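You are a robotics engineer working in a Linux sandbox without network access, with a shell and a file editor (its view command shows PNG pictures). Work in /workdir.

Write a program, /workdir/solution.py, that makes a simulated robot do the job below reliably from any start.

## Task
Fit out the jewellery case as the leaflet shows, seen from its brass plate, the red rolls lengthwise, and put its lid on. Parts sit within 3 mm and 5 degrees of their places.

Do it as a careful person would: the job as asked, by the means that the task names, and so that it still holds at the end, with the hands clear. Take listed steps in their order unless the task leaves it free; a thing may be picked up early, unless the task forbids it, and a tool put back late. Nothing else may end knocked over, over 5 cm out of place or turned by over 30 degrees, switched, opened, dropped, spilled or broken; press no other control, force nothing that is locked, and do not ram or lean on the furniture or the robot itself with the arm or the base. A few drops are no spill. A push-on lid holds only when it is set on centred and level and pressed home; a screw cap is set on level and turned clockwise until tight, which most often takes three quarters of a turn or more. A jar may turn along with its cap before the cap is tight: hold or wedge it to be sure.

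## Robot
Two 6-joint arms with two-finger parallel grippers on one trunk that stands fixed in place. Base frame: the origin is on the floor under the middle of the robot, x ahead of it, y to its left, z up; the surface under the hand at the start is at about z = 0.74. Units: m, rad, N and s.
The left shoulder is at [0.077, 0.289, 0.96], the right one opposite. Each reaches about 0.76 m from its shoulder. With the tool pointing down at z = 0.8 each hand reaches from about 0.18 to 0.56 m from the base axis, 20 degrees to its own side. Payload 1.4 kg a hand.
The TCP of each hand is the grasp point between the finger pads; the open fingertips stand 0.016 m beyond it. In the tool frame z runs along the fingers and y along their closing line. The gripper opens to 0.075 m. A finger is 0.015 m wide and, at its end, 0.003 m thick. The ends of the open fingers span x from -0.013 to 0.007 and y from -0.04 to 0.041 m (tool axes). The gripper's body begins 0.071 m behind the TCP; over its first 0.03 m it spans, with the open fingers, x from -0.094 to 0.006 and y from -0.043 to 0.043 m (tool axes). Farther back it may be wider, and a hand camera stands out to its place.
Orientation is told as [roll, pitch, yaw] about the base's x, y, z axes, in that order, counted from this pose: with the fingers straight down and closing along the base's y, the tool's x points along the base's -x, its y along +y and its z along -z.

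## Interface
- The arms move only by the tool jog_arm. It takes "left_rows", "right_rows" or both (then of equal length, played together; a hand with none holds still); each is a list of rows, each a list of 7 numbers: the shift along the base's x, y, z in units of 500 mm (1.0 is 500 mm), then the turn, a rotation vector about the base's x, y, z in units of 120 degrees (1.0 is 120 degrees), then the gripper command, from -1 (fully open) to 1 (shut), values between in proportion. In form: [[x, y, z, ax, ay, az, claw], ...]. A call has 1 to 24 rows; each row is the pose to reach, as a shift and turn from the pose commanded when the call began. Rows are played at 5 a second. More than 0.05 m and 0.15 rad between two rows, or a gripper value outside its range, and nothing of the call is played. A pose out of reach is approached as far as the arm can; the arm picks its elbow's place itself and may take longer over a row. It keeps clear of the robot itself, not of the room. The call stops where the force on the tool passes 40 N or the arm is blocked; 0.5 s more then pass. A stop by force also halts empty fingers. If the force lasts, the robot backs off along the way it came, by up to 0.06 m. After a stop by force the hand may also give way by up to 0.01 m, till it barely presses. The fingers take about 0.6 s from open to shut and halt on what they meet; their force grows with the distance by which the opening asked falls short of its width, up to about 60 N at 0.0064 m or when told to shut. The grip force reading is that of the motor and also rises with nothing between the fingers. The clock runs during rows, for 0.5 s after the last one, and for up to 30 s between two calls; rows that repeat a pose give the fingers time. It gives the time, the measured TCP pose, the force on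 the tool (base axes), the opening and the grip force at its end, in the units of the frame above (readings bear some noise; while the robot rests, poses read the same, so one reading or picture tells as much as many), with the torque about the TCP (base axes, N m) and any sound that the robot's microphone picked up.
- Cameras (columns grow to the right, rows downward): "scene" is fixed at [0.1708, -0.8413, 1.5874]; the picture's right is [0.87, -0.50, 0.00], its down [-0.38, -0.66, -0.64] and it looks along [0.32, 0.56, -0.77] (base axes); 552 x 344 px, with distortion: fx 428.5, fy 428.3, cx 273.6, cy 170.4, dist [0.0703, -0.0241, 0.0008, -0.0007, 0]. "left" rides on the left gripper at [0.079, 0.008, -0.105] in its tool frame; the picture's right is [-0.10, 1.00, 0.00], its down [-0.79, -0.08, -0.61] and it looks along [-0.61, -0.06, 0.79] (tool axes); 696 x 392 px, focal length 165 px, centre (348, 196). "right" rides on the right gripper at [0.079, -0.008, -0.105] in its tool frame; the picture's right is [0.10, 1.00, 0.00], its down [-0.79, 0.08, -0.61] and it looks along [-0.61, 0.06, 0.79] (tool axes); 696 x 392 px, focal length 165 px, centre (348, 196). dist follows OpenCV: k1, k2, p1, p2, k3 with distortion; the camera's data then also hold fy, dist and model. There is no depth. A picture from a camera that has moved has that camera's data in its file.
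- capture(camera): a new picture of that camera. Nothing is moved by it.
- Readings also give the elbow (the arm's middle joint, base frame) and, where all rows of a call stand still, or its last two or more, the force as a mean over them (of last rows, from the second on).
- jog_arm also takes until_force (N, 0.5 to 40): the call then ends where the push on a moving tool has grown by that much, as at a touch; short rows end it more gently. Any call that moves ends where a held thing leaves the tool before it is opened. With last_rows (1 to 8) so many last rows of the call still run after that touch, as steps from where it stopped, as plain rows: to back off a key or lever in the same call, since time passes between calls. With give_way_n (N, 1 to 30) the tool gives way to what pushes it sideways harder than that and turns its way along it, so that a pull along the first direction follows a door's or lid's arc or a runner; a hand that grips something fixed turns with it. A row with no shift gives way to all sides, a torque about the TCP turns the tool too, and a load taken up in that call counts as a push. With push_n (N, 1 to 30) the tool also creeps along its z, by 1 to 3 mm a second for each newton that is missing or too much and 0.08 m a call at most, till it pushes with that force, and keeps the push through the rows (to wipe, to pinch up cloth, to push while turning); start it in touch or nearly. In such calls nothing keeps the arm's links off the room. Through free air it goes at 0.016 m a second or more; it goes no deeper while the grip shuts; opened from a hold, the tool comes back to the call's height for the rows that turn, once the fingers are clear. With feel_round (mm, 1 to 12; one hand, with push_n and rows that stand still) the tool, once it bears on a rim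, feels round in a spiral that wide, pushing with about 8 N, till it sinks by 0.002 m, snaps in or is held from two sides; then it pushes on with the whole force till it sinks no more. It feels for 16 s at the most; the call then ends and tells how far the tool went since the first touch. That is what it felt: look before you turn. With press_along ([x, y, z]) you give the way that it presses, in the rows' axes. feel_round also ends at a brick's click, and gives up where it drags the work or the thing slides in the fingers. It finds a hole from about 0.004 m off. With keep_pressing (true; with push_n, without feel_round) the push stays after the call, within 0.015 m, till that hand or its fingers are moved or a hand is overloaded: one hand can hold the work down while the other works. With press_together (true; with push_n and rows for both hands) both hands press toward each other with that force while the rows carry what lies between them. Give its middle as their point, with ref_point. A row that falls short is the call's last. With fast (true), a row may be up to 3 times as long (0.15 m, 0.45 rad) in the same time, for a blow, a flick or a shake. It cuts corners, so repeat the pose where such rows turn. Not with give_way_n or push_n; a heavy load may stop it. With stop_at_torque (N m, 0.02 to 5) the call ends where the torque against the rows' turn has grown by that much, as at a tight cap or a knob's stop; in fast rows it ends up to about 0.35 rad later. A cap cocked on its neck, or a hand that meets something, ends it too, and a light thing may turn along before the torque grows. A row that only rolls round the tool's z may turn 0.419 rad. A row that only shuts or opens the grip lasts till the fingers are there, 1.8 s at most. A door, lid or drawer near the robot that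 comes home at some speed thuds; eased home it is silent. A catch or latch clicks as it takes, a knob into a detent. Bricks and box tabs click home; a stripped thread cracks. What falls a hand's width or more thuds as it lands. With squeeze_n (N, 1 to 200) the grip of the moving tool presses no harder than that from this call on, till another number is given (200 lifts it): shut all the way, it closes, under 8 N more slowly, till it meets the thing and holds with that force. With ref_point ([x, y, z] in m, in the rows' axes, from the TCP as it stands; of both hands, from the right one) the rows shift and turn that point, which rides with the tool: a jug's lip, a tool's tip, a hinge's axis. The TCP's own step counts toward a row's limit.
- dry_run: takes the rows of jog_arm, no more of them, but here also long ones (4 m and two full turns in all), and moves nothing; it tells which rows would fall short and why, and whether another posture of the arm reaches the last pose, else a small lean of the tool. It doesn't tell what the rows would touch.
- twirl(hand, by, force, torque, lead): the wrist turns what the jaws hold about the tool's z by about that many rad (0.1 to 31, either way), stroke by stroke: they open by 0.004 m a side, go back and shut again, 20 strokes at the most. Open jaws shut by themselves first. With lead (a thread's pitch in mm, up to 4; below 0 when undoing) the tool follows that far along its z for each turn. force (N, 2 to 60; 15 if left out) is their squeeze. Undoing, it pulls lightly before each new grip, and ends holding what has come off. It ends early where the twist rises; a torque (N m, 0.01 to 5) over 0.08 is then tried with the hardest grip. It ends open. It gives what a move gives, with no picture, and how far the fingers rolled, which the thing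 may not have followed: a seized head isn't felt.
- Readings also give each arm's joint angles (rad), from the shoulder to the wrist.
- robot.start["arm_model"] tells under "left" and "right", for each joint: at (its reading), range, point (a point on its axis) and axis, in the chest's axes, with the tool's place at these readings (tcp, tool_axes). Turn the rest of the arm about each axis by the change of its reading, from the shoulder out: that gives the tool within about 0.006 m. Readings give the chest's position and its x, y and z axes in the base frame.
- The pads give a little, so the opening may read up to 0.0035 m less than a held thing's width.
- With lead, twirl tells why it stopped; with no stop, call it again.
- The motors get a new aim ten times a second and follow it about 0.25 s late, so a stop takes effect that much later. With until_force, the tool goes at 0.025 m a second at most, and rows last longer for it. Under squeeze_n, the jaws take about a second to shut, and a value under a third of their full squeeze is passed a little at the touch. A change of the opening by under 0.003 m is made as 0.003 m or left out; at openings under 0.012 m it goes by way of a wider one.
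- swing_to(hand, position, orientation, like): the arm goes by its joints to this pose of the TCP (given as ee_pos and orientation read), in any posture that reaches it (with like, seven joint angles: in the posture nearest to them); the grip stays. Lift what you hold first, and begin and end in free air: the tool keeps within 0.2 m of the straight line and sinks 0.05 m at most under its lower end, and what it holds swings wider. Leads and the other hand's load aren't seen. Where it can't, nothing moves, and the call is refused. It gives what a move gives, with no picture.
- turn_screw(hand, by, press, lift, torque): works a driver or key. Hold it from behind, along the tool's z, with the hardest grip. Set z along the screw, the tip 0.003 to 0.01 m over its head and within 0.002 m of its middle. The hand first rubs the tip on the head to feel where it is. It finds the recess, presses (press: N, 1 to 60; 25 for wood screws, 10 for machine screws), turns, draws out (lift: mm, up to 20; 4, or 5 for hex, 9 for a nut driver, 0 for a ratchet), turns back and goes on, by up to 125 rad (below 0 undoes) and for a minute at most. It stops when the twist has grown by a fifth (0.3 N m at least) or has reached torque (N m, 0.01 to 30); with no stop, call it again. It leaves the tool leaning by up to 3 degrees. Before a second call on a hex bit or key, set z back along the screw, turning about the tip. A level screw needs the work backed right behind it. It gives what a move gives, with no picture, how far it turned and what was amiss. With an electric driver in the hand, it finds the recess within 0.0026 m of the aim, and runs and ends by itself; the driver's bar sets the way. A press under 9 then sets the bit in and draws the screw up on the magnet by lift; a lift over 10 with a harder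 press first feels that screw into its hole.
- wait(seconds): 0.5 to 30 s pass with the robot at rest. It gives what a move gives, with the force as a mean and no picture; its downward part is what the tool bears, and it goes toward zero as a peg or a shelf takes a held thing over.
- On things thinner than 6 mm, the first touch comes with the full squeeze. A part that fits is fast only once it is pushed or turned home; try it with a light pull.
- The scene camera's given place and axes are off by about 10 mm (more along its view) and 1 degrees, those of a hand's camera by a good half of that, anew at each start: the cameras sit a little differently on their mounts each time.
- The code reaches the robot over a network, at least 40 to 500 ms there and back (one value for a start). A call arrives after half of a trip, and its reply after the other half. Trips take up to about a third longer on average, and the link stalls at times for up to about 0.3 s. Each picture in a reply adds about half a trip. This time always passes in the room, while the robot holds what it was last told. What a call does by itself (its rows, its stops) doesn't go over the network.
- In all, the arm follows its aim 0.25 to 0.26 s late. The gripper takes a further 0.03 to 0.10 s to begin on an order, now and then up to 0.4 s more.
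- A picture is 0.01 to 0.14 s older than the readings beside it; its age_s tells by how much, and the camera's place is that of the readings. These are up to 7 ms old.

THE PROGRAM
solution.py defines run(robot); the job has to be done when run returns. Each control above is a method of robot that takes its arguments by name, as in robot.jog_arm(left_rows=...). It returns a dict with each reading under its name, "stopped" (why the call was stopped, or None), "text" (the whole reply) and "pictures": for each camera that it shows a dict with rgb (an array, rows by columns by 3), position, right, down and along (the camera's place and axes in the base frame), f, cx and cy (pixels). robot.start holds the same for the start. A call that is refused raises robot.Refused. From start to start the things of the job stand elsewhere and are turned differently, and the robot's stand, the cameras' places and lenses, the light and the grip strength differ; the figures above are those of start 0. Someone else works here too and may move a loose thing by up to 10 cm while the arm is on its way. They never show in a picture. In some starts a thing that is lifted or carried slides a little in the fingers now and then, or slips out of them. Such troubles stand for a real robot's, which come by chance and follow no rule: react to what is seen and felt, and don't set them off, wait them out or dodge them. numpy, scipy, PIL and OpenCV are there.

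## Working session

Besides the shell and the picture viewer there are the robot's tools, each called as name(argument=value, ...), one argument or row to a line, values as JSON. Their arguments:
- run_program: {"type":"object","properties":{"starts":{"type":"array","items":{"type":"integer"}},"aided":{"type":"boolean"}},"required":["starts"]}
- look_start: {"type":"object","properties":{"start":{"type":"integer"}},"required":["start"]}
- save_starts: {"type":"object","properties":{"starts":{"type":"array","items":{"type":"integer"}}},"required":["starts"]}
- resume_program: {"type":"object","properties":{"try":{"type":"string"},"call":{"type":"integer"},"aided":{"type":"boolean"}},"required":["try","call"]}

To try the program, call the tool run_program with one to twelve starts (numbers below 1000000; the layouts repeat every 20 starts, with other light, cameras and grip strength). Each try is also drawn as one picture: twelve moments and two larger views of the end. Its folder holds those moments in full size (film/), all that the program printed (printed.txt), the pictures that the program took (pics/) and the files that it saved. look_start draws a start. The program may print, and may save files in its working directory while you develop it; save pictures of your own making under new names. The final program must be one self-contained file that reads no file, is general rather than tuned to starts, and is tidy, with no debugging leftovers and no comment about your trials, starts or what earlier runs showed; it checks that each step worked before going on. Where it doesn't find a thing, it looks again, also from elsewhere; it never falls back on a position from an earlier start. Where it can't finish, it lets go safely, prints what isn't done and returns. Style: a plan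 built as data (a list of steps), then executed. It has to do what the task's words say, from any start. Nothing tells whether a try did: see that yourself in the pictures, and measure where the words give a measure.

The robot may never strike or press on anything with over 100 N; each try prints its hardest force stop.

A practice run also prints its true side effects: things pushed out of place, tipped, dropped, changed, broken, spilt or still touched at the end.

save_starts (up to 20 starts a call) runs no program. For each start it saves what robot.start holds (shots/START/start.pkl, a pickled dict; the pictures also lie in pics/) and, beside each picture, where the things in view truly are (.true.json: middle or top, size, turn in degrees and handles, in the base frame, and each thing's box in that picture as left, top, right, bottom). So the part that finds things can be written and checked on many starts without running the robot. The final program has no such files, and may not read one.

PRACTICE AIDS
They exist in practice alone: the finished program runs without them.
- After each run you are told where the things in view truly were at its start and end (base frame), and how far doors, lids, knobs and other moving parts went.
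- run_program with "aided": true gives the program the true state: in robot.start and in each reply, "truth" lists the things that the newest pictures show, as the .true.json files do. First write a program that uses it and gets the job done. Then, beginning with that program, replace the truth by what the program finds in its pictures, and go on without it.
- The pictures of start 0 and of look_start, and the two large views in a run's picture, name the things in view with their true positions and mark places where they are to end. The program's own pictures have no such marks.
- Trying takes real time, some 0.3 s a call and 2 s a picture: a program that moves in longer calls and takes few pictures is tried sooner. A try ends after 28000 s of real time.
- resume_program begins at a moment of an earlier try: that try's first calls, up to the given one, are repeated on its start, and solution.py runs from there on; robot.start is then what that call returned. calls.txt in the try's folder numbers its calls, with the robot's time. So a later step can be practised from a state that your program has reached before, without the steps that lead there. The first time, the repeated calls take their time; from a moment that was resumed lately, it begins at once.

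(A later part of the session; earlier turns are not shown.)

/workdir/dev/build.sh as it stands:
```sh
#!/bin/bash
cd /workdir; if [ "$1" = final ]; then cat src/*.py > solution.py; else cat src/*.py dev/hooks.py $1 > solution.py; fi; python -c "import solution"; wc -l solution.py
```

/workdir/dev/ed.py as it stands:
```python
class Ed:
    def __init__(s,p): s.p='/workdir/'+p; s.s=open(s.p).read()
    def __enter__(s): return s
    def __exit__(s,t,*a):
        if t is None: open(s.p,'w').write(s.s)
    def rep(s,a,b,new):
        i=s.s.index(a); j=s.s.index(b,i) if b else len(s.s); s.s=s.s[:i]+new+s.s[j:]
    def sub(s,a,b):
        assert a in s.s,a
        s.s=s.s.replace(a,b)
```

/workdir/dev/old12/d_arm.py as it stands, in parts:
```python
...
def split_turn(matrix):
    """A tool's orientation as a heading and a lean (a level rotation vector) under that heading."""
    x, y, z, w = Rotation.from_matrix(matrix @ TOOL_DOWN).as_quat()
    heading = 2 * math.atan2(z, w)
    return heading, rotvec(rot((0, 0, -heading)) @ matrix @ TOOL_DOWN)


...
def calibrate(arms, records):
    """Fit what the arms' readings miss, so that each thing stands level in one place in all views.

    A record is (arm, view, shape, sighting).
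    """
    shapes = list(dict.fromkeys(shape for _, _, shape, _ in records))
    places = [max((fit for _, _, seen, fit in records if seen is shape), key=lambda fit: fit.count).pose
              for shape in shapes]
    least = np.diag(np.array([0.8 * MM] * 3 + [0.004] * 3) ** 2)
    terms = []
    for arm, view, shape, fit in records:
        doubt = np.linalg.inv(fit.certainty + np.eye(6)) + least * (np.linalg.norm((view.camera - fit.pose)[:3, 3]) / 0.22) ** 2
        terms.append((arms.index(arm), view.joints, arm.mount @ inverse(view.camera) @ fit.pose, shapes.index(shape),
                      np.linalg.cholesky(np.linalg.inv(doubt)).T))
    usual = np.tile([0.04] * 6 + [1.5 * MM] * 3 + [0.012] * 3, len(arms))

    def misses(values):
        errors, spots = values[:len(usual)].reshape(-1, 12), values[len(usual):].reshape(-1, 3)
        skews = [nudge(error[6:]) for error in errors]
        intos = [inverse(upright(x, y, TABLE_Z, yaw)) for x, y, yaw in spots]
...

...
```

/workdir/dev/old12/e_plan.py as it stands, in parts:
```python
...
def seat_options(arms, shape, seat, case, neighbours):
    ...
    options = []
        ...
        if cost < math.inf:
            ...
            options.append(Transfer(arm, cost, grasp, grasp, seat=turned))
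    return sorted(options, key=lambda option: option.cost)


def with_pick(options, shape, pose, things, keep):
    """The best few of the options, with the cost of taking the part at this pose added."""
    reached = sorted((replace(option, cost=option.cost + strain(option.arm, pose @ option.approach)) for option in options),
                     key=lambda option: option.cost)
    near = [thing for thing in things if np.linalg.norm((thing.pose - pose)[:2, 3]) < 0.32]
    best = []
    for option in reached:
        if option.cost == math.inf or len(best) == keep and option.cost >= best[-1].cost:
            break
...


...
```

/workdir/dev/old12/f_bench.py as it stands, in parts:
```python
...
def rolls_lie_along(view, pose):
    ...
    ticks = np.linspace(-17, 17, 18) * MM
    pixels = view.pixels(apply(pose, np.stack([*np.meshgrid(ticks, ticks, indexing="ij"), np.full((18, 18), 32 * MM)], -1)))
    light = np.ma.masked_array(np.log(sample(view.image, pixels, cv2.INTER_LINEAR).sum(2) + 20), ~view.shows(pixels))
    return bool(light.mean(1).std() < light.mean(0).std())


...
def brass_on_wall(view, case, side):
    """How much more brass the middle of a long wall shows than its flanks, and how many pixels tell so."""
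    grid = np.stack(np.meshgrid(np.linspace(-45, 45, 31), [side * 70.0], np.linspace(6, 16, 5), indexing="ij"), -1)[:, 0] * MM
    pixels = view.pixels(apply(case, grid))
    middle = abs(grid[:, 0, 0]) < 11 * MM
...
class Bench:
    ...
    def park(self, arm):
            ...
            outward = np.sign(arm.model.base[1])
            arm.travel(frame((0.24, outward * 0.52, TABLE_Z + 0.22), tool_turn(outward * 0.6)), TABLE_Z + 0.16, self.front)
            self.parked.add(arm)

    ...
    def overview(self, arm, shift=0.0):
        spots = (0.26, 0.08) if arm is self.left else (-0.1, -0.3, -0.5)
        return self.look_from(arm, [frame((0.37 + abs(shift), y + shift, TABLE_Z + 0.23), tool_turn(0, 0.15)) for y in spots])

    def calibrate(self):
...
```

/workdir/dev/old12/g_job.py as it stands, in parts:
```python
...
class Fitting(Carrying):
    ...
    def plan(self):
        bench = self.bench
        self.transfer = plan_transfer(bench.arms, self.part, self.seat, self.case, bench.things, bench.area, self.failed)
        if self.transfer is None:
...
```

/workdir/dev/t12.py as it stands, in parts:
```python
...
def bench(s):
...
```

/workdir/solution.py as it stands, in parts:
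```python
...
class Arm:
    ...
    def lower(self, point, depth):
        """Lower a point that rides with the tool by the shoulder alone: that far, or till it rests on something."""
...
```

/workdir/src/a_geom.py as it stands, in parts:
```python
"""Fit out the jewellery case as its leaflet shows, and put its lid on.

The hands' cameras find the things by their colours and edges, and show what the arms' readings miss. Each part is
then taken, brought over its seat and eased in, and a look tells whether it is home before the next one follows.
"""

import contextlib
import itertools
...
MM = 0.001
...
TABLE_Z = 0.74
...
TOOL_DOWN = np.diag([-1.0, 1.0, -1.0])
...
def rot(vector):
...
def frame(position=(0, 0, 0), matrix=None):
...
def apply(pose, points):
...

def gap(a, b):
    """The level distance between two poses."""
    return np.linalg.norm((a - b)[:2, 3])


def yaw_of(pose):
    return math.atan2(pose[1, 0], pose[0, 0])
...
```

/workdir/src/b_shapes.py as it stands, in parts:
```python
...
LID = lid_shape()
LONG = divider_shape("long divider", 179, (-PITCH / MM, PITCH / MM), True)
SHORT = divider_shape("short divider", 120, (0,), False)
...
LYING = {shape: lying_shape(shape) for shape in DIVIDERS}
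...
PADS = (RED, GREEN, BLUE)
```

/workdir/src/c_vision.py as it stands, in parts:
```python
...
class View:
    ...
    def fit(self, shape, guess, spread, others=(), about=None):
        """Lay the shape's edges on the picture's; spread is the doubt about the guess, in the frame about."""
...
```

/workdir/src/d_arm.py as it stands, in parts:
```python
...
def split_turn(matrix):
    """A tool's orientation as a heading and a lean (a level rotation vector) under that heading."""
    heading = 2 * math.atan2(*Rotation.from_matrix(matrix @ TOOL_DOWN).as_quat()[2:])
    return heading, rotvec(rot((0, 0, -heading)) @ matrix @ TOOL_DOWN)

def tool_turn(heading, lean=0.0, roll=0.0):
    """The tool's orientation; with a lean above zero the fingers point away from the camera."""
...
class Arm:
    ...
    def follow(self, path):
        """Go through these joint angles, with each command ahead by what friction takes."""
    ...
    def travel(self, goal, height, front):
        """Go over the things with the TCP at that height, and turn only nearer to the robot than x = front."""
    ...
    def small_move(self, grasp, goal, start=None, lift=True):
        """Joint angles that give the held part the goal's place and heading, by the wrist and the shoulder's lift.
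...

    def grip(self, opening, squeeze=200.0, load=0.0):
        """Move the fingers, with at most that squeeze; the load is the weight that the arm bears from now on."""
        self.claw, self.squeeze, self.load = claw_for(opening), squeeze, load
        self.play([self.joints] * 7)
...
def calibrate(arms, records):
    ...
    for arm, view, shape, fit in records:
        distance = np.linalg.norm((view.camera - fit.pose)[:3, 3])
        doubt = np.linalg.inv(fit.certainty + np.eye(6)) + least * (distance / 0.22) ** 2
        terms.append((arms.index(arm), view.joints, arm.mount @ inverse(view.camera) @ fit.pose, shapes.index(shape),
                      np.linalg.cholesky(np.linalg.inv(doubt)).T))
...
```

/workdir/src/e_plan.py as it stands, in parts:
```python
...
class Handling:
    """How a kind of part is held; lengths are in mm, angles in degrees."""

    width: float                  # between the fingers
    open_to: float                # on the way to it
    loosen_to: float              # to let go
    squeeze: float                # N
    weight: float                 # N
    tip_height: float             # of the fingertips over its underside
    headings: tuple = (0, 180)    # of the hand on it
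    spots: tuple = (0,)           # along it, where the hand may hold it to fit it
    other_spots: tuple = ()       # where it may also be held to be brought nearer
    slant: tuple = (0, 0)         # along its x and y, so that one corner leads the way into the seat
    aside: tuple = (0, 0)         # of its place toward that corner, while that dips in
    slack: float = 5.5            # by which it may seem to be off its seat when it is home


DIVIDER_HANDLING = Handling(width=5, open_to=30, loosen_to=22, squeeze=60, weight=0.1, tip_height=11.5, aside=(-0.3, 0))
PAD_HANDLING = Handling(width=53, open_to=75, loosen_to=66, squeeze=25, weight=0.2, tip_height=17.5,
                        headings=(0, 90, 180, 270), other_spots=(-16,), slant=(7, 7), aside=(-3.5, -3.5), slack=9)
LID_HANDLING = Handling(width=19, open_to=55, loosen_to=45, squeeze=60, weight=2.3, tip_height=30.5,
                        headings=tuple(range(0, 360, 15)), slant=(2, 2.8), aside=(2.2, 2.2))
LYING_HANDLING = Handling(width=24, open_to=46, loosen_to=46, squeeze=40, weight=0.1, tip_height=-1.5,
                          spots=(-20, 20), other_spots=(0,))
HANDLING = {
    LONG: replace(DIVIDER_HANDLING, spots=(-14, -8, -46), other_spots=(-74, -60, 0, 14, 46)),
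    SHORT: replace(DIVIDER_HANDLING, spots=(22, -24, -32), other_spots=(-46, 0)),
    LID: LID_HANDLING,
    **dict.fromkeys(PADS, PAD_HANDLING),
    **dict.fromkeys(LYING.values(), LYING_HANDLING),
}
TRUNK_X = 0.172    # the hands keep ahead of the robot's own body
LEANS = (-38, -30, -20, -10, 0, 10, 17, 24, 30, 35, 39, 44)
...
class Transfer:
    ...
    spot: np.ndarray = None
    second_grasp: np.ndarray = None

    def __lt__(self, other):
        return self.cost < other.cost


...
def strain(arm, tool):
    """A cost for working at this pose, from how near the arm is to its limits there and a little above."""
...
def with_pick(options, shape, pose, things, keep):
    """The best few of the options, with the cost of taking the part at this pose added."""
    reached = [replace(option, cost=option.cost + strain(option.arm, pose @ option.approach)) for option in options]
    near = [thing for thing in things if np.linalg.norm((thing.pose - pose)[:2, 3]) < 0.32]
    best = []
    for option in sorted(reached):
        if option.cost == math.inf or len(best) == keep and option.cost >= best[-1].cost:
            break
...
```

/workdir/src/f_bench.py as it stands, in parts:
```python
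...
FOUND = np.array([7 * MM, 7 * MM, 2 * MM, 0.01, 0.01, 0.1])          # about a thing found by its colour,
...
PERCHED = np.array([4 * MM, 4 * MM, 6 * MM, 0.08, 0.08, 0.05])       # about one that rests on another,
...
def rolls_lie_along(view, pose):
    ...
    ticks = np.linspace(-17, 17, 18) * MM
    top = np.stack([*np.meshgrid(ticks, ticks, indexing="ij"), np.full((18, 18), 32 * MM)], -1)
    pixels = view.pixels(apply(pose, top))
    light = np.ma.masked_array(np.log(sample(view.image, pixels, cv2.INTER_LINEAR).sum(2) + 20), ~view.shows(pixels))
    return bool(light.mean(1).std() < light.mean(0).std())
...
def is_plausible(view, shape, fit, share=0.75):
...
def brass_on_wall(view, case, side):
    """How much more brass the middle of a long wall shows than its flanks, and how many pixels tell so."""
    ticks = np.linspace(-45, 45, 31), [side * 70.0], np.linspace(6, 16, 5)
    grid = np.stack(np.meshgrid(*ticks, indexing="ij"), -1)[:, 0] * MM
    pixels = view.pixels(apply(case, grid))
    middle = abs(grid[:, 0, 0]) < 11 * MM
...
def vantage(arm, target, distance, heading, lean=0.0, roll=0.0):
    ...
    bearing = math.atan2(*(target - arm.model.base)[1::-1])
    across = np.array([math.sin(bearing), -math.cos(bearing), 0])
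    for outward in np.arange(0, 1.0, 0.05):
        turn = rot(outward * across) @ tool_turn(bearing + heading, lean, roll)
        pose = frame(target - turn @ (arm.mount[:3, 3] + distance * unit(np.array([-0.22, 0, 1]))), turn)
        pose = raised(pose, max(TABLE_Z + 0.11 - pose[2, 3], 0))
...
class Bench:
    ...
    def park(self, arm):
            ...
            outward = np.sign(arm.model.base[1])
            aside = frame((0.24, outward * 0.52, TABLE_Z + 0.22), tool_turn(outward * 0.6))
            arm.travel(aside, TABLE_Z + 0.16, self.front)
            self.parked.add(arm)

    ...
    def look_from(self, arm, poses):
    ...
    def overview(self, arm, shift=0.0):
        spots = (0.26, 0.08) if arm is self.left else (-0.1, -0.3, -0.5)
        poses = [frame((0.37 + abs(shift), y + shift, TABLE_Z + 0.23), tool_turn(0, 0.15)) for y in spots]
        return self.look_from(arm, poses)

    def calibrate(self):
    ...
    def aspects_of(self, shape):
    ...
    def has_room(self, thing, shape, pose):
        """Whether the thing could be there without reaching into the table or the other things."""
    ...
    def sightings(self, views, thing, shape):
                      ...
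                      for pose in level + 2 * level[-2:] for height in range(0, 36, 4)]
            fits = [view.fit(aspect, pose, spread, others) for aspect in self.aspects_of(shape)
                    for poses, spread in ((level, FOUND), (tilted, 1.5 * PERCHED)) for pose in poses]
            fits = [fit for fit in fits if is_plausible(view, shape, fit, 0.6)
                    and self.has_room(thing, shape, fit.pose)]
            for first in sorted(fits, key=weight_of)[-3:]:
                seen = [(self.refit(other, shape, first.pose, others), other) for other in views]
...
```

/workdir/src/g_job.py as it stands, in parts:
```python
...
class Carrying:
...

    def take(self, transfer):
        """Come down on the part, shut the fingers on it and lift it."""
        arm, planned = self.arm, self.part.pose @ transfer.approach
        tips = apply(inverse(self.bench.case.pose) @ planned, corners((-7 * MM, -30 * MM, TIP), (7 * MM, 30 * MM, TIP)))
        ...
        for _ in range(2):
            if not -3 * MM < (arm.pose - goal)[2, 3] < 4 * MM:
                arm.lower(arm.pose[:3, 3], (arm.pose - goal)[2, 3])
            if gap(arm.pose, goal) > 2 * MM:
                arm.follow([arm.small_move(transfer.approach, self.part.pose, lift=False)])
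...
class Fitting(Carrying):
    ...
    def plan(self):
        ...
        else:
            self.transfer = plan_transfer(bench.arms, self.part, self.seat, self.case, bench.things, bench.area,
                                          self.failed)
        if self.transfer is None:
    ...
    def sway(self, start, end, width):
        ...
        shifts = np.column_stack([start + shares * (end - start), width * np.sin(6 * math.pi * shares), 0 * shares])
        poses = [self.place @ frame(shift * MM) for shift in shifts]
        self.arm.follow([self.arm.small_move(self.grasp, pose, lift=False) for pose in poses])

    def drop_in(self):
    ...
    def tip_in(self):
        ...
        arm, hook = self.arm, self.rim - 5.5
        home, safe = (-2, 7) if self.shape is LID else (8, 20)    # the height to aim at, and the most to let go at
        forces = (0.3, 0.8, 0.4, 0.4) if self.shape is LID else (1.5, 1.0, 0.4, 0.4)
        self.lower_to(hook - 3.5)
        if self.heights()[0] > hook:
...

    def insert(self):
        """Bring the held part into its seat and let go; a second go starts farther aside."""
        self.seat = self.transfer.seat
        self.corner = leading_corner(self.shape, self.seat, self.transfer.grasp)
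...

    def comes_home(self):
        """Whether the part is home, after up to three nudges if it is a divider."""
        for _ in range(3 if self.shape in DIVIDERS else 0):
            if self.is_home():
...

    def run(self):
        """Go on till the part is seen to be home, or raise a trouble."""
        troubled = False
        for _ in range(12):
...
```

```bash
cd /workdir/dev; cat > tidy1.py <<'E'
from ed import Ed
with Ed('src/a_geom.py') as e:
    e.s='''"""Fit out the jewellery case as its leaflet shows, and put its lid on.

The hands' cameras find the things by their colours and edges, and show what the arms' readings miss. Each part is
then taken, brought over its seat and eased in, and a look tells whether it is home before the next one follows.
"""

'''+e.s
    e.sub('''def yaw_of(pose):''','''def gap(a, b):
    """The level distance between two poses."""
    return np.linalg.norm((a - b)[:2, 3])


def yaw_of(pose):''')
with Ed('src/d_arm.py') as e:
    e.sub('    x, y, z, w = Rotation.from_matrix(matrix @ TOOL_DOWN).as_quat()\n    heading = 2 * math.atan2(z, w)\n',
          '    heading = 2 * math.atan2(*Rotation.from_matrix(matrix @ TOOL_DOWN).as_quat()[2:])\n')
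    e.sub('''        doubt = np.linalg.inv(fit.certainty + np.eye(6)) + least * (np.linalg.norm((view.camera - fit.pose)[:3, 3]) / 0.22) ** 2
''','''        distance = np.linalg.norm((view.camera - fit.pose)[:3, 3])
        doubt = np.linalg.inv(fit.certainty + np.eye(6)) + least * (distance / 0.22) ** 2
''')
    e.sub('''    def grip(self, opening, squeeze=200.0, load=0.0):
''','''    def grip(self, opening, squeeze=200.0, load=0.0):
        """Move the fingers, with at most that squeeze; the load is the weight that the arm bears from now on."""
''')
with Ed('src/e_plan.py') as e:
    e.rep('HANDLING = {','TRUNK_X','''DIVIDER_HANDLING = Handling(width=5, open_to=30, loosen_to=22, squeeze=60, weight=0.1, tip_height=11.5, aside=(-0.3, 0))
PAD_HANDLING = Handling(width=53, open_to=75, loosen_to=66, squeeze=25, weight=0.2, tip_height=17.5,
                        headings=(0, 90, 180, 270), other_spots=(-16,), slant=(7, 7), aside=(-3.5, -3.5), slack=9)
LID_HANDLING = Handling(width=19, open_to=55, loosen_to=45, squeeze=60, weight=2.3, tip_height=30.5,
                        headings=tuple(range(0, 360, 15)), slant=(2, 2.8), aside=(2.2, 2.2))
LYING_HANDLING = Handling(width=24, open_to=46, loosen_to=46, squeeze=40, weight=0.1, tip_height=-1.5,
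                          spots=(-20, 20), other_spots=(0,))
HANDLING = {
    LONG: replace(DIVIDER_HANDLING, spots=(-14, -8, -46), other_spots=(-74, -60, 0, 14, 46)),
    SHORT: replace(DIVIDER_HANDLING, spots=(22, -24, -32), other_spots=(-46, 0)),
    LID: LID_HANDLING,
    **dict.fromkeys(PADS, PAD_HANDLING),
    **dict.fromkeys(LYING.values(), LYING_HANDLING),
}
''')
    e.rep('    width: float          # between','\n\nDIVIDER_HANDLING','''    width: float                  # between the fingers
    open_to: float                # on the way to it
    loosen_to: float              # to let go
    squeeze: float                # N
    weight: float                 # N
    tip_height: float             # of the fingertips over its underside
    headings: tuple = (0, 180)    # of the hand on it
    spots: tuple = (0,)           # along it, where the hand may hold it to fit it
    other_spots: tuple = ()       # where it may also be held to be brought nearer
    slant: tuple = (0, 0)         # along its x and y, so that one corner leads the way into the seat
    aside: tuple = (0, 0)         # of its place toward that corner, while that dips in
    slack: float = 5.5            # by which it may seem to be off its seat when it is home
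''')
    e.sub('''    reached = sorted((replace(option, cost=option.cost + strain(option.arm, pose @ option.approach)) for option in options),
                     key=lambda option: option.cost)
''','''    reached = [replace(option, cost=option.cost + strain(option.arm, pose @ option.approach)) for option in options]
''')
    e.sub('    for option in reached:\n','    for option in sorted(reached):\n')
    e.sub('''    second_grasp: np.ndarray = None
''','''    second_grasp: np.ndarray = None

    def __lt__(self, other):
        return self.cost < other.cost
''')
    e.sub(', key=lambda option: option.cost','')
with Ed('src/f_bench.py') as e:
    e.sub('''def gap(a, b):
    return np.linalg.norm((a - b)[:2, 3])


''','')
    e.sub('''    pixels = view.pixels(apply(pose, np.stack([*np.meshgrid(ticks, ticks, indexing="ij"), np.full((18, 18), 32 * MM)], -1)))
''','''    top = np.stack([*np.meshgrid(ticks, ticks, indexing="ij"), np.full((18, 18), 32 * MM)], -1)
    pixels = view.pixels(apply(pose, top))
''')
    e.sub('''    grid = np.stack(np.meshgrid(np.linspace(-45, 45, 31), [side * 70.0], np.linspace(6, 16, 5), indexing="ij"), -1)[:, 0] * MM
''','''    ticks = np.linspace(-45, 45, 31), [side * 70.0], np.linspace(6, 16, 5)
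    grid = np.stack(np.meshgrid(*ticks, indexing="ij"), -1)[:, 0] * MM
''')
    e.sub('''    for outward in np.arange(0, 1.0, 0.05):
        turn = rot(outward * np.array([math.sin(bearing), -math.cos(bearing), 0])) @ tool_turn(bearing + heading, lean, roll)
''','''    across = np.array([math.sin(bearing), -math.cos(bearing), 0])
    for outward in np.arange(0, 1.0, 0.05):
        turn = rot(outward * across) @ tool_turn(bearing + heading, lean, roll)
''')
    e.sub('''            arm.travel(frame((0.24, outward * 0.52, TABLE_Z + 0.22), tool_turn(outward * 0.6)), TABLE_Z + 0.16, self.front)
''','''            aside = frame((0.24, outward * 0.52, TABLE_Z + 0.22), tool_turn(outward * 0.6))
            arm.travel(aside, TABLE_Z + 0.16, self.front)
''')
    e.sub('''        return self.look_from(arm, [frame((0.37 + abs(shift), y + shift, TABLE_Z + 0.23), tool_turn(0, 0.15)) for y in spots])
''','''        poses = [frame((0.37 + abs(shift), y + shift, TABLE_Z + 0.23), tool_turn(0, 0.15)) for y in spots]
        return self.look_from(arm, poses)
''')
    e.sub('''            fits = [view.fit(aspect, pose, spread, others) for poses, spread in ((level, FOUND), (tilted, 1.5 * PERCHED))
                    for pose in poses for aspect in self.aspects_of(shape)]
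            fits = [fit for fit in fits if is_plausible(view, shape, fit, 0.6) and self.has_room(thing, shape, fit.pose)]
''','''            fits = [view.fit(aspect, pose, spread, others) for aspect in self.aspects_of(shape)
                    for poses, spread in ((level, FOUND), (tilted, 1.5 * PERCHED)) for pose in poses]
            fits = [fit for fit in fits if is_plausible(view, shape, fit, 0.6)
                    and self.has_room(thing, shape, fit.pose)]
''')
with Ed('src/g_job.py') as e:
    e.sub('''bench.things, bench.area, self.failed)''','''bench.things, bench.area,
                                          self.failed)''')
    e.sub('''        self.arm.follow([self.arm.small_move(self.grasp, self.place @ frame(shift * MM), lift=False) for shift in shifts])
''','''        poses = [self.place @ frame(shift * MM) for shift in shifts]
        self.arm.follow([self.arm.small_move(self.grasp, pose, lift=False) for pose in poses])
''')
    e.sub('''    def take(self, transfer):
''','''    def take(self, transfer):
        """Come down on the part, shut the fingers on it and lift it."""
''')
    e.sub('''    def insert(self):
''','''    def insert(self):
        """Bring the held part into its seat and let go; a second go starts farther aside."""
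''')
    e.sub('''    def comes_home(self):
''','''    def comes_home(self):
        """Whether the part is home, after up to three nudges if it is a divider."""
''')
    e.sub('''    def run(self):
        troubled''','''    def run(self):
        """Go on till the part is seen to be home, or raise a trouble."""
        troubled''')
    e.sub('''        home, safe, forces = (-2, 7, (0.3, 0.8, 0.4, 0.4)) if self.shape is LID else (8, 20, (1.5, 1.0, 0.4, 0.4))
''','''        home, safe = (-2, 7) if self.shape is LID else (8, 20)    # the height to aim at, and the most to let go at
        forces = (0.3, 0.8, 0.4, 0.4) if self.shape is LID else (1.5, 1.0, 0.4, 0.4)
''')
E
python tidy1.py; cd ..; awk 'length>120 {print FILENAME":"FNR": "$0}' src/*.py; bash dev/build.sh final; python dev/reach.py | sed -n 3,4p
```

```text
1810 solution.py
blue pad [0.708 0.713 0.708 0.691]
lid [0.691 0.691 0.691 0.691]
```

```bash
cd /workdir/dev; python - <<'E'
from ed import Ed
with Ed('src/g_job.py') as e:
    e.sub('''            if not -3 * MM < (arm.pose - goal)[2, 3] < 4 * MM:
                arm.lower(arm.pose[:3, 3], (arm.pose - goal)[2, 3])
''','''            high = (arm.pose - goal)[2, 3]
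            if not -3 * MM < high < 4 * MM:
                arm.lower(arm.pose[:3, 3], high if high > 0 else high - 2 * MM)
''')
E
cd ..; bash dev/build.sh final; grep -n -i -E 'truth|open\(|pickle|dlog|debug|trial|start [0-9]|TODO' solution.py; grep -n 'print(' solution.py; md5sum solution.py; cp solution.py final_023.py
```

```text
1811 solution.py
479:        """Of many trial moves, the one that brings most edges onto a rise of their tint."""
1701:        print(f"Not yet home: the {shape.name} is {self.misfit(fit.pose) / MM:.0f} mm off its seat")
1756:                print("Trying again:", trouble)
1807:            print(f"Stopped: {trouble}. Not done: " + "; ".join(left.title for left in plan[index:]))
1811:        print("Done:", step.title)
d60815e1b29ef49f7b4022e5e7a4e64b  solution.py
```

```bash
cd /workdir; sed -i 's/Of many trial moves, the one/Of many small moves, the one/' src/c_vision.py; bash dev/build.sh final; cp solution.py final_023.py; md5sum solution.py
```

```text
1811 solution.py
7236c91731efdcf081febe2bf35acb34  solution.py
```

run_program(
  starts=[1000,1001,1002,1003,1004,1005,1006,1007,1008,1009],
  aided=false,
)

```text
start 1000: the program ran to its end; ended at 737 s after 350 calls; force stops 0; side effects: none; picture: runs/023_start1000/film.png
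truly, at the start (base frame, m): walnut jewellery case middle [0.523, -0.246, 0.755], turned 67.0 degrees; long divider middle [0.543, -0.001, 0.757], turned -75.0 degrees; short divider middle [0.466, -0.022, 0.757], turned -75.0 degrees; short divider middle [0.505, -0.012, 0.757], turned -75.0 degrees; red ring pad middle [0.332, 0.049, 0.757], turned 151.0 degrees; red ring pad middle [0.314, -0.506, 0.757], turned -25.0 degrees; green brooch cushion middle [0.431, 0.165, 0.757], turned 15.0 degrees; blue stud pad middle [0.335, -0.262, 0.757], turned -90.0 degrees; blue stud pad middle [0.318, -0.071, 0.757], turned -97.0 degrees; glazed case lid middle [0.59, -0.501, 0.764], turned -92.0 degrees; divider rack middle [0.505, -0.012, 0.746], turned -75.0 degrees
truly, at the end (base frame, m): walnut jewellery case middle [0.525, -0.246, 0.755], turned 66.0 degrees; long divider middle [0.524, -0.246, 0.759], turned -114.0 degrees; short divider middle [0.513, -0.272, 0.759], turned 156.0 degrees; short divider middle [0.536, -0.219, 0.759], turned 156.0 degrees; red ring pad middle [0.521, -0.181, 0.764], turned -114.0 degrees; red ring pad middle [0.474, -0.287, 0.764], turned 66.0 degrees; green brooch cushion middle [0.497, -0.234, 0.764], turned -24.0 degrees; blue stud pad middle [0.529, -0.311, 0.764], turned -114.0 degrees; blue stud pad middle [0.576, -0.203, 0.764], turned 157.0 degrees; glazed case lid middle [0.525, -0.246, 0.787], turned -114.0 degrees; green reel middle [0.37, 0.65, 0.75], turned -80.0 degrees; yellow carton middle [0.48, 0.63, 0.751], turned -95.0 degrees; pink postal box right front ear middle [0.303, 0.782, 0.741], turned to -0.0 degrees (shut 90.0, open 0.0); pink postal box right side middle [0.393, 0.782, 0.741], turned to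 0.0 degrees (shut 90.0, open 0.0); pink postal box right back ear middle [0.481, 0.782, 0.741], turned to 0.0 degrees (shut 90.0, open 0.0); pink postal box inner wall middle [0.256, 0.9, 0.741], turned to 0.0 degrees (shut 90.0, open 0.0)
truly, parts that move: pink postal box right front ear turns from 90 (shut) to 0 (open) degrees: -0 at the start, -0 to -0 on the way, -0 at the end; pink postal box right side turns from 90 (shut) to 0 (open) degrees: 0 at the start, 0 to 0 on the way, 0 at the end; pink postal box right back ear turns from 90 (shut) to 0 (open) degrees: 0 at the start, 0 to 0 on the way, 0 at the end; pink postal box inner wall turns from 90 (shut) to 0 (open) degrees: 0 at the start, 0 to 0 on the way, 0 at the end; pink postal box wall top turns from 90 (shut) to 0 (open) degrees: -0 at the start, -0 to -0 on the way, -0 at the end; pink postal box front wall turns from 90 (shut) to 0 (open) degrees: -0 at the start, -0 to -0 on the way, -0 at the end
Done: find the case and its parts
Done: find the brass plate
Done: fit the long divider
Not yet home: the short divider is 23 mm off its seat
Done: fit the left short divider
Done: fit the right short divider
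Done: fit the green cushion, back middle
Done: fit the red pad, back left
Done: fit the red pad, back right
Done: fit the blue pad, front left
Done: fit the blue pad, front right
Done: fit the lid
Done: take the hands clear

start 1001: the program ran to its end; ended at 722 s after 289 calls; force stops 0; side effects: none; picture: runs/023_start1001/film.png
truly, at the start (base frame, m): walnut jewellery case middle [0.509, -0.125, 0.755], turned 106.0 degrees; long divider middle [0.579, 0.097, 0.757], turned -99.0 degrees; short divider middle [0.5, 0.109, 0.757], turned -99.0 degrees; short divider middle [0.539, 0.103, 0.757], turned -99.0 degrees; red ring pad middle [0.347, 0.03, 0.757], turned -27.0 degrees; red ring pad middle [0.317, -0.378, 0.757], turned 60.0 degrees; green brooch cushion middle [0.328, -0.062, 0.757], turned -150.0 degrees; blue stud pad middle [0.371, -0.493, 0.757], turned 69.0 degrees; blue stud pad middle [0.374, -0.281, 0.757], turned -180.0 degrees; glazed case lid middle [0.537, -0.415, 0.764], turned -80.0 degrees; green reel middle [0.37, 0.7, 0.75], turned -80.0 degrees; yellow carton middle [0.48, 0.68, 0.751], turned -95.0 degrees
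truly, at the end (base frame, m): walnut jewellery case middle [0.51, -0.126, 0.755], turned 105.0 degrees; long divider middle [0.509, -0.126, 0.759], turned -75.0 degrees; short divider middle [0.517, -0.154, 0.759], turned -165.0 degrees; short divider middle [0.501, -0.098, 0.759], turned -165.0 degrees; red ring pad middle [0.465, -0.076, 0.764], turned -75.0 degrees; red ring pad middle [0.496, -0.191, 0.764], turned 106.0 degrees; green brooch cushion middle [0.481, -0.133, 0.764], turned -165.0 degrees; blue stud pad middle [0.523, -0.062, 0.764], turned 105.0 degrees; blue stud pad middle [0.554, -0.175, 0.764], turned -165.0 degrees; glazed case lid middle [0.51, -0.126, 0.787], turned -75.0 degrees; green reel middle [0.37, 0.7, 0.75], turned -80.0 degrees; yellow carton middle [0.48, 0.68, 0.751], turned -95.0 degrees; pink postal box right front ear middle [0.303, 0.832, 0.741], turned to -0.0 degrees (shut 90.0, open 0.0); pink postal box right side middle [0.393, 0.832, 0.741], turned to 0.0 degrees (shut 90.0, open 0.0); pink postal box right back ear middle [0.481, 0.832, 0.741], turned to 0.0 degrees (shut 90.0, open 0.0)
truly, parts that move: pink postal box right front ear turns from 90 (shut) to 0 (open) degrees: -0 at the start, -0 to -0 on the way, -0 at the end; pink postal box right side turns from 90 (shut) to 0 (open) degrees: 0 at the start, 0 to 0 on the way, 0 at the end; pink postal box right back ear turns from 90 (shut) to 0 (open) degrees: 0 at the start, 0 to 0 on the way, 0 at the end
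Done: find the case and its parts
Done: find the brass plate
Done: fit the long divider
Done: fit the left short divider
Done: fit the right short divider
Done: fit the green cushion, back middle
Done: fit the red pad, back left
Done: fit the red pad, back right
Done: fit the blue pad, front left
Done: fit the blue pad, front right
Done: fit the lid
Done: take the hands clear

start 1002: the program ran to its end; ended at 835 s after 371 calls; force stops 0; side effects: none; picture: runs/023_start1002/film.png
truly, at the start (base frame, m): walnut jewellery case middle [0.527, -0.156, 0.755], turned 84.0 degrees; long divider middle [0.558, 0.059, 0.757], turned -89.0 degrees; short divider middle [0.478, 0.058, 0.757], turned -89.0 degrees; short divider middle [0.518, 0.058, 0.757], turned -89.0 degrees; red ring pad middle [0.639, 0.178, 0.757], turned -148.0 degrees; red ring pad middle [0.298, -0.124, 0.757], turned -146.0 degrees; green brooch cushion middle [0.386, 0.052, 0.757], turned -121.0 degrees; blue stud pad middle [0.354, -0.301, 0.757], turned 127.0 degrees; blue stud pad middle [0.472, 0.233, 0.757], turned 127.0 degrees; glazed case lid middle [0.583, -0.509, 0.764], turned 107.0 degrees; divider rack middle [0.518, 0.058, 0.746], turned -89.0 degrees
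truly, at the end (base frame, m): walnut jewellery case middle [0.531, -0.155, 0.755], turned 84.0 degrees; long divider middle [0.53, -0.155, 0.759], turned -96.0 degrees; short divider middle [0.527, -0.184, 0.759], turned 174.0 degrees; short divider middle [0.533, -0.126, 0.759], turned 174.0 degrees; red ring pad middle [0.508, -0.093, 0.764], turned -96.0 degrees; red ring pad middle [0.494, -0.21, 0.764], turned 84.0 degrees; green brooch cushion middle [0.501, -0.152, 0.764], turned 174.0 degrees; blue stud pad middle [0.553, -0.216, 0.764], turned 84.0 degrees; blue stud pad middle [0.566, -0.1, 0.764], turned 84.0 degrees; glazed case lid middle [0.531, -0.156, 0.787], turned 84.0 degrees; green reel middle [0.37, 0.7, 0.75], turned -80.0 degrees; pink postal box right front ear middle [0.303, 0.832, 0.741], turned to -0.0 degrees (shut 90.0, open 0.0); pink postal box right side middle [0.393, 0.832, 0.741], turned to 0.0 degrees (shut 90.0, open 0.0); pink postal box right back ear middle [0.481, 0.832, 0.741], turned to 0.0 degrees (shut 90.0, open 0.0)
truly, parts that move: pink postal box right side turns from 90 (shut) to 0 (open) degrees: 0 at the start, 0 to 0 on the way, 0 at the end; pink postal box right back ear turns from 90 (shut) to 0 (open) degrees: 0 at the start, 0 to 0 on the way, 0 at the end; pink postal box right front ear turns from 90 (shut) to 0 (open) degrees: -0 at the start, -0 to -0 on the way, -0 at the end
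Done: find the case and its parts
Done: find the brass plate
Done: fit the long divider
Done: fit the left short divider
Done: fit the right short divider
Done: fit the green cushion, back middle
Done: fit the red pad, back left
Done: fit the red pad, back right
Done: fit the blue pad, front left
Done: fit the blue pad, front right
Done: fit the lid
Done: take the hands clear

start 1003: the program ran to its end; ended at 811 s after 339 calls; force stops 0; side effects: none; picture: runs/023_start1003/film.png
truly, at the start (base frame, m): walnut jewellery case middle [0.431, -0.143, 0.755], turned -96.0 degrees; long divider middle [0.612, 0.123, 0.757], turned -101.0 degrees; short divider middle [0.533, 0.137, 0.757], turned -101.0 degrees; short divider middle [0.573, 0.13, 0.757], turned -101.0 degrees; red ring pad middle [0.39, 0.177, 0.757], turned 120.0 degrees; red ring pad middle [0.257, -0.204, 0.757], turned -128.0 degrees; green brooch cushion middle [0.269, 0.09, 0.757], turned 100.0 degrees; blue stud pad middle [0.337, -0.379, 0.757], turned -45.0 degrees; blue stud pad middle [0.557, -0.154, 0.757], turned 93.0 degrees; glazed case lid middle [0.518, -0.405, 0.764], turned 82.0 degrees; green reel middle [0.32, 0.75, 0.75], turned -80.0 degrees; yellow carton middle [0.43, 0.73, 0.751], turned -95.0 degrees; divider rack middle [0.573, 0.13, 0.746], turned -101.0 degrees; leaflet middle [0.726, -0.221, 0.873], turned -89.0 degrees
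truly, at the end (base frame, m): walnut jewellery case middle [0.432, -0.144, 0.755], turned -96.0 degrees; long divider middle [0.432, -0.144, 0.759], turned -96.0 degrees; short divider middle [0.435, -0.115, 0.759], turned -6.0 degrees; short divider middle [0.429, -0.173, 0.759], turned 174.0 degrees; red ring pad middle [0.456, -0.206, 0.764], turned 84.0 degrees; red ring pad middle [0.468, -0.088, 0.764], turned -96.0 degrees; green brooch cushion middle [0.461, -0.147, 0.764], turned 84.0 degrees; blue stud pad middle [0.408, -0.083, 0.764], turned -5.0 degrees; blue stud pad middle [0.398, -0.2, 0.764], turned 84.0 degrees; glazed case lid middle [0.433, -0.145, 0.787], turned 84.0 degrees; green reel middle [0.32, 0.75, 0.75], turned -80.0 degrees; pink postal box right front ear middle [0.253, 0.882, 0.741], turned to -0.0 degrees (shut 90.0, open 0.0); pink postal box right side middle [0.343, 0.882, 0.741], turned to 0.0 degrees (shut 90.0, open 0.0)
truly, parts that move: pink postal box right side turns from 90 (shut) to 0 (open) degrees: 0 at the start, 0 to 0 on the way, 0 at the end; pink postal box right front ear turns from 90 (shut) to 0 (open) degrees: -0 at the start, -0 to -0 on the way, -0 at the end
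Done: find the case and its parts
Done: find the brass plate
Not yet home: the long divider is 20 mm off its seat
Done: fit the long divider
Not yet home: the short divider is 17 mm off its seat
Done: fit the left short divider
Not yet home: the short divider is 18 mm off its seat
Done: fit the right short divider
Done: fit the green cushion, back middle
Done: fit the red pad, back left
Done: fit the red pad, back right
Done: fit the blue pad, front left
Done: fit the blue pad, front right
Done: fit the lid
Done: take the hands clear

start 1004: the program ran to its end; ended at 679 s after 306 calls; force stops 0; side effects: none; picture: runs/023_start1004/film.png
truly, at the start (base frame, m): walnut jewellery case middle [0.467, -0.193, 0.755], turned 29.0 degrees; long divider middle [0.618, 0.103, 0.757], turned -105.0 degrees; short divider middle [0.541, 0.125, 0.757], turned -105.0 degrees; short divider middle [0.579, 0.114, 0.757], turned -105.0 degrees; red ring pad middle [0.297, -0.074, 0.757], turned 172.0 degrees; red ring pad middle [0.264, -0.362, 0.757], turned 131.0 degrees; green brooch cushion middle [0.286, 0.07, 0.757], turned -43.0 degrees; blue stud pad middle [0.289, -0.162, 0.757], turned 144.0 degrees; blue stud pad middle [0.315, 0.21, 0.757], turned -94.0 degrees; glazed case lid middle [0.469, -0.472, 0.764], turned 50.0 degrees; divider rack middle [0.579, 0.114, 0.746], turned -105.0 degrees; leaflet middle [0.73, -0.225, 0.873], turned -88.0 degrees
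truly, at the end (base frame, m): walnut jewellery case middle [0.47, -0.195, 0.755], turned 29.0 degrees; long divider middle [0.47, -0.194, 0.759], turned -151.0 degrees; short divider middle [0.444, -0.208, 0.759], turned 119.0 degrees; short divider middle [0.495, -0.18, 0.759], turned 119.0 degrees; red ring pad middle [0.508, -0.14, 0.764], turned -151.0 degrees; red ring pad middle [0.404, -0.197, 0.764], turned -151.0 degrees; green brooch cushion middle [0.456, -0.169, 0.764], turned -61.0 degrees; blue stud pad middle [0.433, -0.248, 0.764], turned 29.0 degrees; blue stud pad middle [0.536, -0.191, 0.764], turned 119.0 degrees; glazed case lid middle [0.47, -0.195, 0.787], turned 29.0 degrees; yellow carton middle [0.43, 0.68, 0.751], turned -95.0 degrees; pink postal box right side middle [0.343, 0.832, 0.741], turned to 0.0 degrees (shut 90.0, open 0.0); pink postal box right back ear middle [0.431, 0.832, 0.741], turned to 0.0 degrees (shut 90.0, open 0.0)
truly, parts that move: pink postal box right side turns from 90 (shut) to 0 (open) degrees: 0 at the start, 0 to 0 on the way, 0 at the end; pink postal box right back ear turns from 90 (shut) to 0 (open) degrees: 0 at the start, 0 to 0 on the way, 0 at the end; pink postal box right front ear turns from 90 (shut) to 0 (open) degrees: -0 at the start, -0 to -0 on the way, -0 at the end
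Done: find the case and its parts
Done: find the brass plate
Not yet home: the long divider is 15 mm off its seat
Done: fit the long divider
Done: fit the left short divider
Done: fit the right short divider
Done: fit the green cushion, back middle
Done: fit the red pad, back left
Done: fit the red pad, back right
Done: fit the blue pad, front left
Done: fit the blue pad, front right
Done: fit the lid
Done: take the hands clear

start 1005: the program ran to its end; ended at 641 s after 297 calls; force stops 0; side effects: none; picture: runs/023_start1005/film.png
truly, at the start (base frame, m): walnut jewellery case middle [0.445, -0.123, 0.755], turned -1.0 degrees; long divider middle [0.527, 0.148, 0.757], turned -90.0 degrees; short divider middle [0.447, 0.148, 0.757], turned -90.0 degrees; short divider middle [0.487, 0.148, 0.757], turned -90.0 degrees; red ring pad middle [0.265, -0.021, 0.757], turned -156.0 degrees; red ring pad middle [0.261, -0.195, 0.757], turned -153.0 degrees; green brooch cushion middle [0.328, 0.215, 0.757], turned 178.0 degrees; blue stud pad middle [0.304, -0.312, 0.757], turned -124.0 degrees; blue stud pad middle [0.358, 0.076, 0.757], turned 6.0 degrees; glazed case lid middle [0.567, -0.36, 0.764], turned 107.0 degrees; green reel middle [0.32, 0.8, 0.75], turned -80.0 degrees; divider rack middle [0.487, 0.148, 0.746], turned -90.0 degrees; yellow carton middle [0.43, 0.78, 0.751], turned -95.0 degrees
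truly, at the end (base frame, m): walnut jewellery case middle [0.444, -0.124, 0.755], turned -1.0 degrees; long divider middle [0.444, -0.123, 0.759], turned -1.0 degrees; short divider middle [0.415, -0.122, 0.759], turned -91.0 degrees; short divider middle [0.473, -0.123, 0.759], turned -91.0 degrees; red ring pad middle [0.504, -0.095, 0.764], turned 179.0 degrees; red ring pad middle [0.385, -0.092, 0.764], turned 179.0 degrees; green brooch cushion middle [0.445, -0.094, 0.764], turned 179.0 degrees; blue stud pad middle [0.384, -0.152, 0.764], turned -92.0 degrees; blue stud pad middle [0.502, -0.153, 0.764], turned -1.0 degrees; glazed case lid middle [0.445, -0.122, 0.787], turned 179.0 degrees
Done: find the case and its parts
Done: find the brass plate
Not yet home: the long divider is 16 mm off its seat
Done: fit the long divider
Done: fit the left short divider
Not yet home: the short divider is 17 mm off its seat
Done: fit the right short divider
Done: fit the green cushion, back middle
Done: fit the red pad, back left
Done: fit the red pad, back right
Done: fit the blue pad, front left
Done: fit the blue pad, front right
Done: fit the lid
Done: take the hands clear

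start 1006: the program ran to its end; ended at 812 s after 358 calls; force stops 0; side effects: none; picture: runs/023_start1006/film.png
truly, at the start (base frame, m): walnut jewellery case middle [0.523, -0.14, 0.755], turned 151.0 degrees; long divider middle [0.553, 0.134, 0.757], turned -84.0 degrees; short divider middle [0.474, 0.126, 0.757], turned -84.0 degrees; short divider middle [0.514, 0.13, 0.757], turned -84.0 degrees; red ring pad middle [0.346, 0.136, 0.757], turned -154.0 degrees; red ring pad middle [0.384, -0.305, 0.757], turned 60.0 degrees; green brooch cushion middle [0.389, 0.023, 0.757], turned -92.0 degrees; blue stud pad middle [0.339, -0.194, 0.757], turned -16.0 degrees; blue stud pad middle [0.347, -0.073, 0.757], turned 44.0 degrees; glazed case lid middle [0.498, -0.492, 0.764], turned 165.0 degrees; green reel middle [0.37, 0.7, 0.75], turned -80.0 degrees; yellow carton middle [0.48, 0.68, 0.751], turned -95.0 degrees
truly, at the end (base frame, m): walnut jewellery case middle [0.522, -0.14, 0.755], turned 151.0 degrees; long divider middle [0.522, -0.141, 0.759], turned -29.0 degrees; short divider middle [0.548, -0.155, 0.759], turned -119.0 degrees; short divider middle [0.496, -0.127, 0.759], turned 61.0 degrees; red ring pad middle [0.457, -0.138, 0.764], turned 151.0 degrees; red ring pad middle [0.56, -0.195, 0.764], turned -29.0 degrees; green brooch cushion middle [0.508, -0.166, 0.764], turned -119.0 degrees; blue stud pad middle [0.588, -0.143, 0.764], turned -29.0 degrees; blue stud pad middle [0.485, -0.087, 0.764], turned 62.0 degrees; glazed case lid middle [0.523, -0.14, 0.787], turned 151.0 degrees
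truly, parts that move: pink postal box right front ear turns from 90 (shut) to 0 (open) degrees: -0 at the start, -0 to -0 on the way, -0 at the end; pink postal box right side turns from 90 (shut) to 0 (open) degrees: 0 at the start, 0 to 0 on the way, 0 at the end; pink postal box right back ear turns from 90 (shut) to 0 (open) degrees: 0 at the start, 0 to 0 on the way, 0 at the end
Done: find the case and its parts
Done: find the brass plate
Done: fit the long divider
Not yet home: the short divider is 24 mm off its seat
Not yet home: the short divider is 12 mm off its seat
Done: fit the left short divider
Done: fit the right short divider
Done: fit the green cushion, back middle
Done: fit the red pad, back left
Done: fit the red pad, back right
Done: fit the blue pad, front left
Done: fit the blue pad, front right
Done: fit the lid
Done: take the hands clear

start 1007: the program ran to its end; ended at 893 s after 391 calls; force stops 0; side effects: none; picture: runs/023_start1007/film.png
truly, at the start (base frame, m): walnut jewellery case middle [0.515, -0.164, 0.755], turned -14.0 degrees; long divider middle [0.564, 0.104, 0.757], turned -72.0 degrees; short divider middle [0.488, 0.079, 0.757], turned -72.0 degrees; short divider middle [0.526, 0.092, 0.757], turned -72.0 degrees; red ring pad middle [0.68, 0.111, 0.757], turned 113.0 degrees; red ring pad middle [0.395, -0.431, 0.757], turned 63.0 degrees; green brooch cushion middle [0.397, 0.047, 0.757], turned 122.0 degrees; blue stud pad middle [0.342, -0.225, 0.757], turned 141.0 degrees; blue stud pad middle [0.315, 0.133, 0.757], turned 159.0 degrees; glazed case lid middle [0.632, -0.572, 0.764], turned 74.0 degrees; divider rack middle [0.526, 0.092, 0.746], turned -72.0 degrees
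truly, at the end (base frame, m): walnut jewellery case middle [0.519, -0.164, 0.755], turned -14.0 degrees; long divider middle [0.519, -0.163, 0.759], turned -14.0 degrees; short divider middle [0.491, -0.156, 0.759], turned -104.0 degrees; short divider middle [0.547, -0.17, 0.759], turned -104.0 degrees; red ring pad middle [0.584, -0.15, 0.764], turned -14.0 degrees; red ring pad middle [0.469, -0.121, 0.764], turned -14.0 degrees; green brooch cushion middle [0.526, -0.135, 0.764], turned 76.0 degrees; blue stud pad middle [0.455, -0.177, 0.764], turned 166.0 degrees; blue stud pad middle [0.57, -0.206, 0.764], turned 166.0 degrees; glazed case lid middle [0.519, -0.163, 0.787], turned 166.0 degrees; green reel middle [0.37, 0.65, 0.75], turned -80.0 degrees; yellow carton middle [0.48, 0.63, 0.751], turned -95.0 degrees; pink postal box right front ear middle [0.303, 0.782, 0.741], turned to -0.0 degrees (shut 90.0, open 0.0); pink postal box right side middle [0.393, 0.782, 0.741], turned to 0.0 degrees (shut 90.0, open 0.0); pink postal box right back ear middle [0.481, 0.782, 0.741], turned to 0.0 degrees (shut 90.0, open 0.0); pink postal box inner wall middle [0.256, 0.9, 0.741], turned to 0.0 degrees (shut 90.0, open 0.0)
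truly, parts that move: pink postal box right front ear turns from 90 (shut) to 0 (open) degrees: -0 at the start, -0 to -0 on the way, -0 at the end; pink postal box right side turns from 90 (shut) to 0 (open) degrees: 0 at the start, 0 to 0 on the way, 0 at the end; pink postal box right back ear turns from 90 (shut) to 0 (open) degrees: 0 at the start, 0 to 0 on the way, 0 at the end; pink postal box front wall turns from 90 (shut) to 0 (open) degrees: -0 at the start, -0 to -0 on the way, -0 at the end; pink postal box inner wall turns from 90 (shut) to 0 (open) degrees: 0 at the start, 0 to 0 on the way, 0 at the end
Done: find the case and its parts
Done: find the brass plate
Not yet home: the long divider is 16 mm off its seat
Done: fit the long divider
Done: fit the left short divider
Not yet home: the short divider is 17 mm off its seat
Done: fit the right short divider
Done: fit the green cushion, back middle
Done: fit the red pad, back left
Done: fit the red pad, back right
Done: fit the blue pad, front left
Done: fit the blue pad, front right
Done: fit the lid
Done: take the hands clear

start 1008: the program ran to its end; ended at 931 s after 417 calls; force stops 0; side effects: none; picture: runs/023_start1008/film.png
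truly, at the start (base frame, m): walnut jewellery case middle [0.519, -0.17, 0.755], turned 7.0 degrees; long divider middle [0.578, 0.091, 0.757], turned -58.0 degrees; short divider middle [0.511, 0.049, 0.757], turned -58.0 degrees; short divider middle [0.544, 0.07, 0.757], turned -58.0 degrees; red ring pad middle [0.404, 0.224, 0.757], turned -105.0 degrees; red ring pad middle [0.322, -0.155, 0.757], turned 176.0 degrees; green brooch cushion middle [0.341, 0.076, 0.757], turned 66.0 degrees; blue stud pad middle [0.33, -0.239, 0.757], turned -161.0 degrees; blue stud pad middle [0.317, -0.024, 0.757], turned -39.0 degrees; glazed case lid middle [0.506, -0.392, 0.764], turned 90.0 degrees; divider rack middle [0.544, 0.07, 0.746], turned -58.0 degrees
truly, at the end (base frame, m): walnut jewellery case middle [0.521, -0.166, 0.755], turned 8.0 degrees; long divider middle [0.521, -0.165, 0.759], turned -172.0 degrees; short divider middle [0.492, -0.17, 0.759], turned -82.0 degrees; short divider middle [0.55, -0.162, 0.759], turned -82.0 degrees; red ring pad middle [0.575, -0.128, 0.764], turned -172.0 degrees; red ring pad middle [0.459, -0.145, 0.764], turned -172.0 degrees; green brooch cushion middle [0.516, -0.137, 0.764], turned 8.0 degrees; blue stud pad middle [0.466, -0.202, 0.764], turned -173.0 degrees; blue stud pad middle [0.583, -0.187, 0.764], turned -82.0 degrees; glazed case lid middle [0.521, -0.165, 0.787], turned -172.0 degrees
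Done: find the case and its parts
Done: find the brass plate
Not yet home: the long divider is 17 mm off its seat
Done: fit the long divider
Done: fit the left short divider
Done: fit the right short divider
Done: fit the green cushion, back middle
Done: fit the red pad, back left
Trying again: the red pad did not go in
Done: fit the red pad, back right
Done: fit the blue pad, front left
Done: fit the blue pad, front right
Done: fit the lid
Done: take the hands clear

start 1009: the program ran to its end; ended at 665 s after 307 calls; force stops 0; side effects: none; picture: runs/023_start1009/film.png
truly, at the start (base frame, m): walnut jewellery case middle [0.444, -0.157, 0.755], turned -87.0 degrees; long divider middle [0.501, 0.201, 0.757], turned -85.0 degrees; short divider middle [0.421, 0.194, 0.757], turned -85.0 degrees; short divider middle [0.461, 0.197, 0.757], turned -85.0 degrees; red ring pad middle [0.348, 0.06, 0.757], turned 134.0 degrees; red ring pad middle [0.303, -0.161, 0.757], turned -13.0 degrees; green brooch cushion middle [0.435, 0.001, 0.757], turned -95.0 degrees; blue stud pad middle [0.293, -0.283, 0.757], turned -90.0 degrees; blue stud pad middle [0.343, -0.368, 0.757], turned -115.0 degrees; glazed case lid middle [0.492, -0.382, 0.764], turned -95.0 degrees; divider rack middle [0.461, 0.197, 0.746], turned -85.0 degrees; leaflet middle [0.689, -0.188, 0.873], turned -88.0 degrees; green reel middle [0.32, 0.75, 0.75], turned -80.0 degrees; yellow carton middle [0.43, 0.73, 0.751], turned -95.0 degrees
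truly, at the end (base frame, m): walnut jewellery case middle [0.445, -0.158, 0.755], turned -87.0 degrees; long divider middle [0.446, -0.158, 0.759], turned -87.0 degrees; short divider middle [0.444, -0.129, 0.759], turned 3.0 degrees; short divider middle [0.447, -0.187, 0.759], turned -177.0 degrees; red ring pad middle [0.478, -0.215, 0.764], turned 93.0 degrees; red ring pad middle [0.472, -0.097, 0.764], turned 93.0 degrees; green brooch cushion middle [0.475, -0.157, 0.764], turned -87.0 degrees; blue stud pad middle [0.413, -0.101, 0.764], turned -177.0 degrees; blue stud pad middle [0.418, -0.219, 0.764], turned -87.0 degrees; glazed case lid middle [0.446, -0.159, 0.787], turned -87.0 degrees
truly, parts that move: pink postal box right front ear turns from 90 (shut) to 0 (open) degrees: -0 at the start, -0 to -0 on the way, -0 at the end; pink postal box right side turns from 90 (shut) to 0 (open) degrees: 0 at the start, 0 to 0 on the way, 0 at the end
Done: find the case and its parts
Done: find the brass plate
Not yet home: the long divider is 27 mm off its seat
Done: fit the long divider
Done: fit the left short divider
Not yet home: the short divider is 17 mm off its seat
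Done: fit the right short divider
Done: fit the green cushion, back middle
Done: fit the red pad, back left
Done: fit the red pad, back right
Done: fit the blue pad, front left
Done: fit the blue pad, front right
Done: fit the lid
Done: take the hands clear
```

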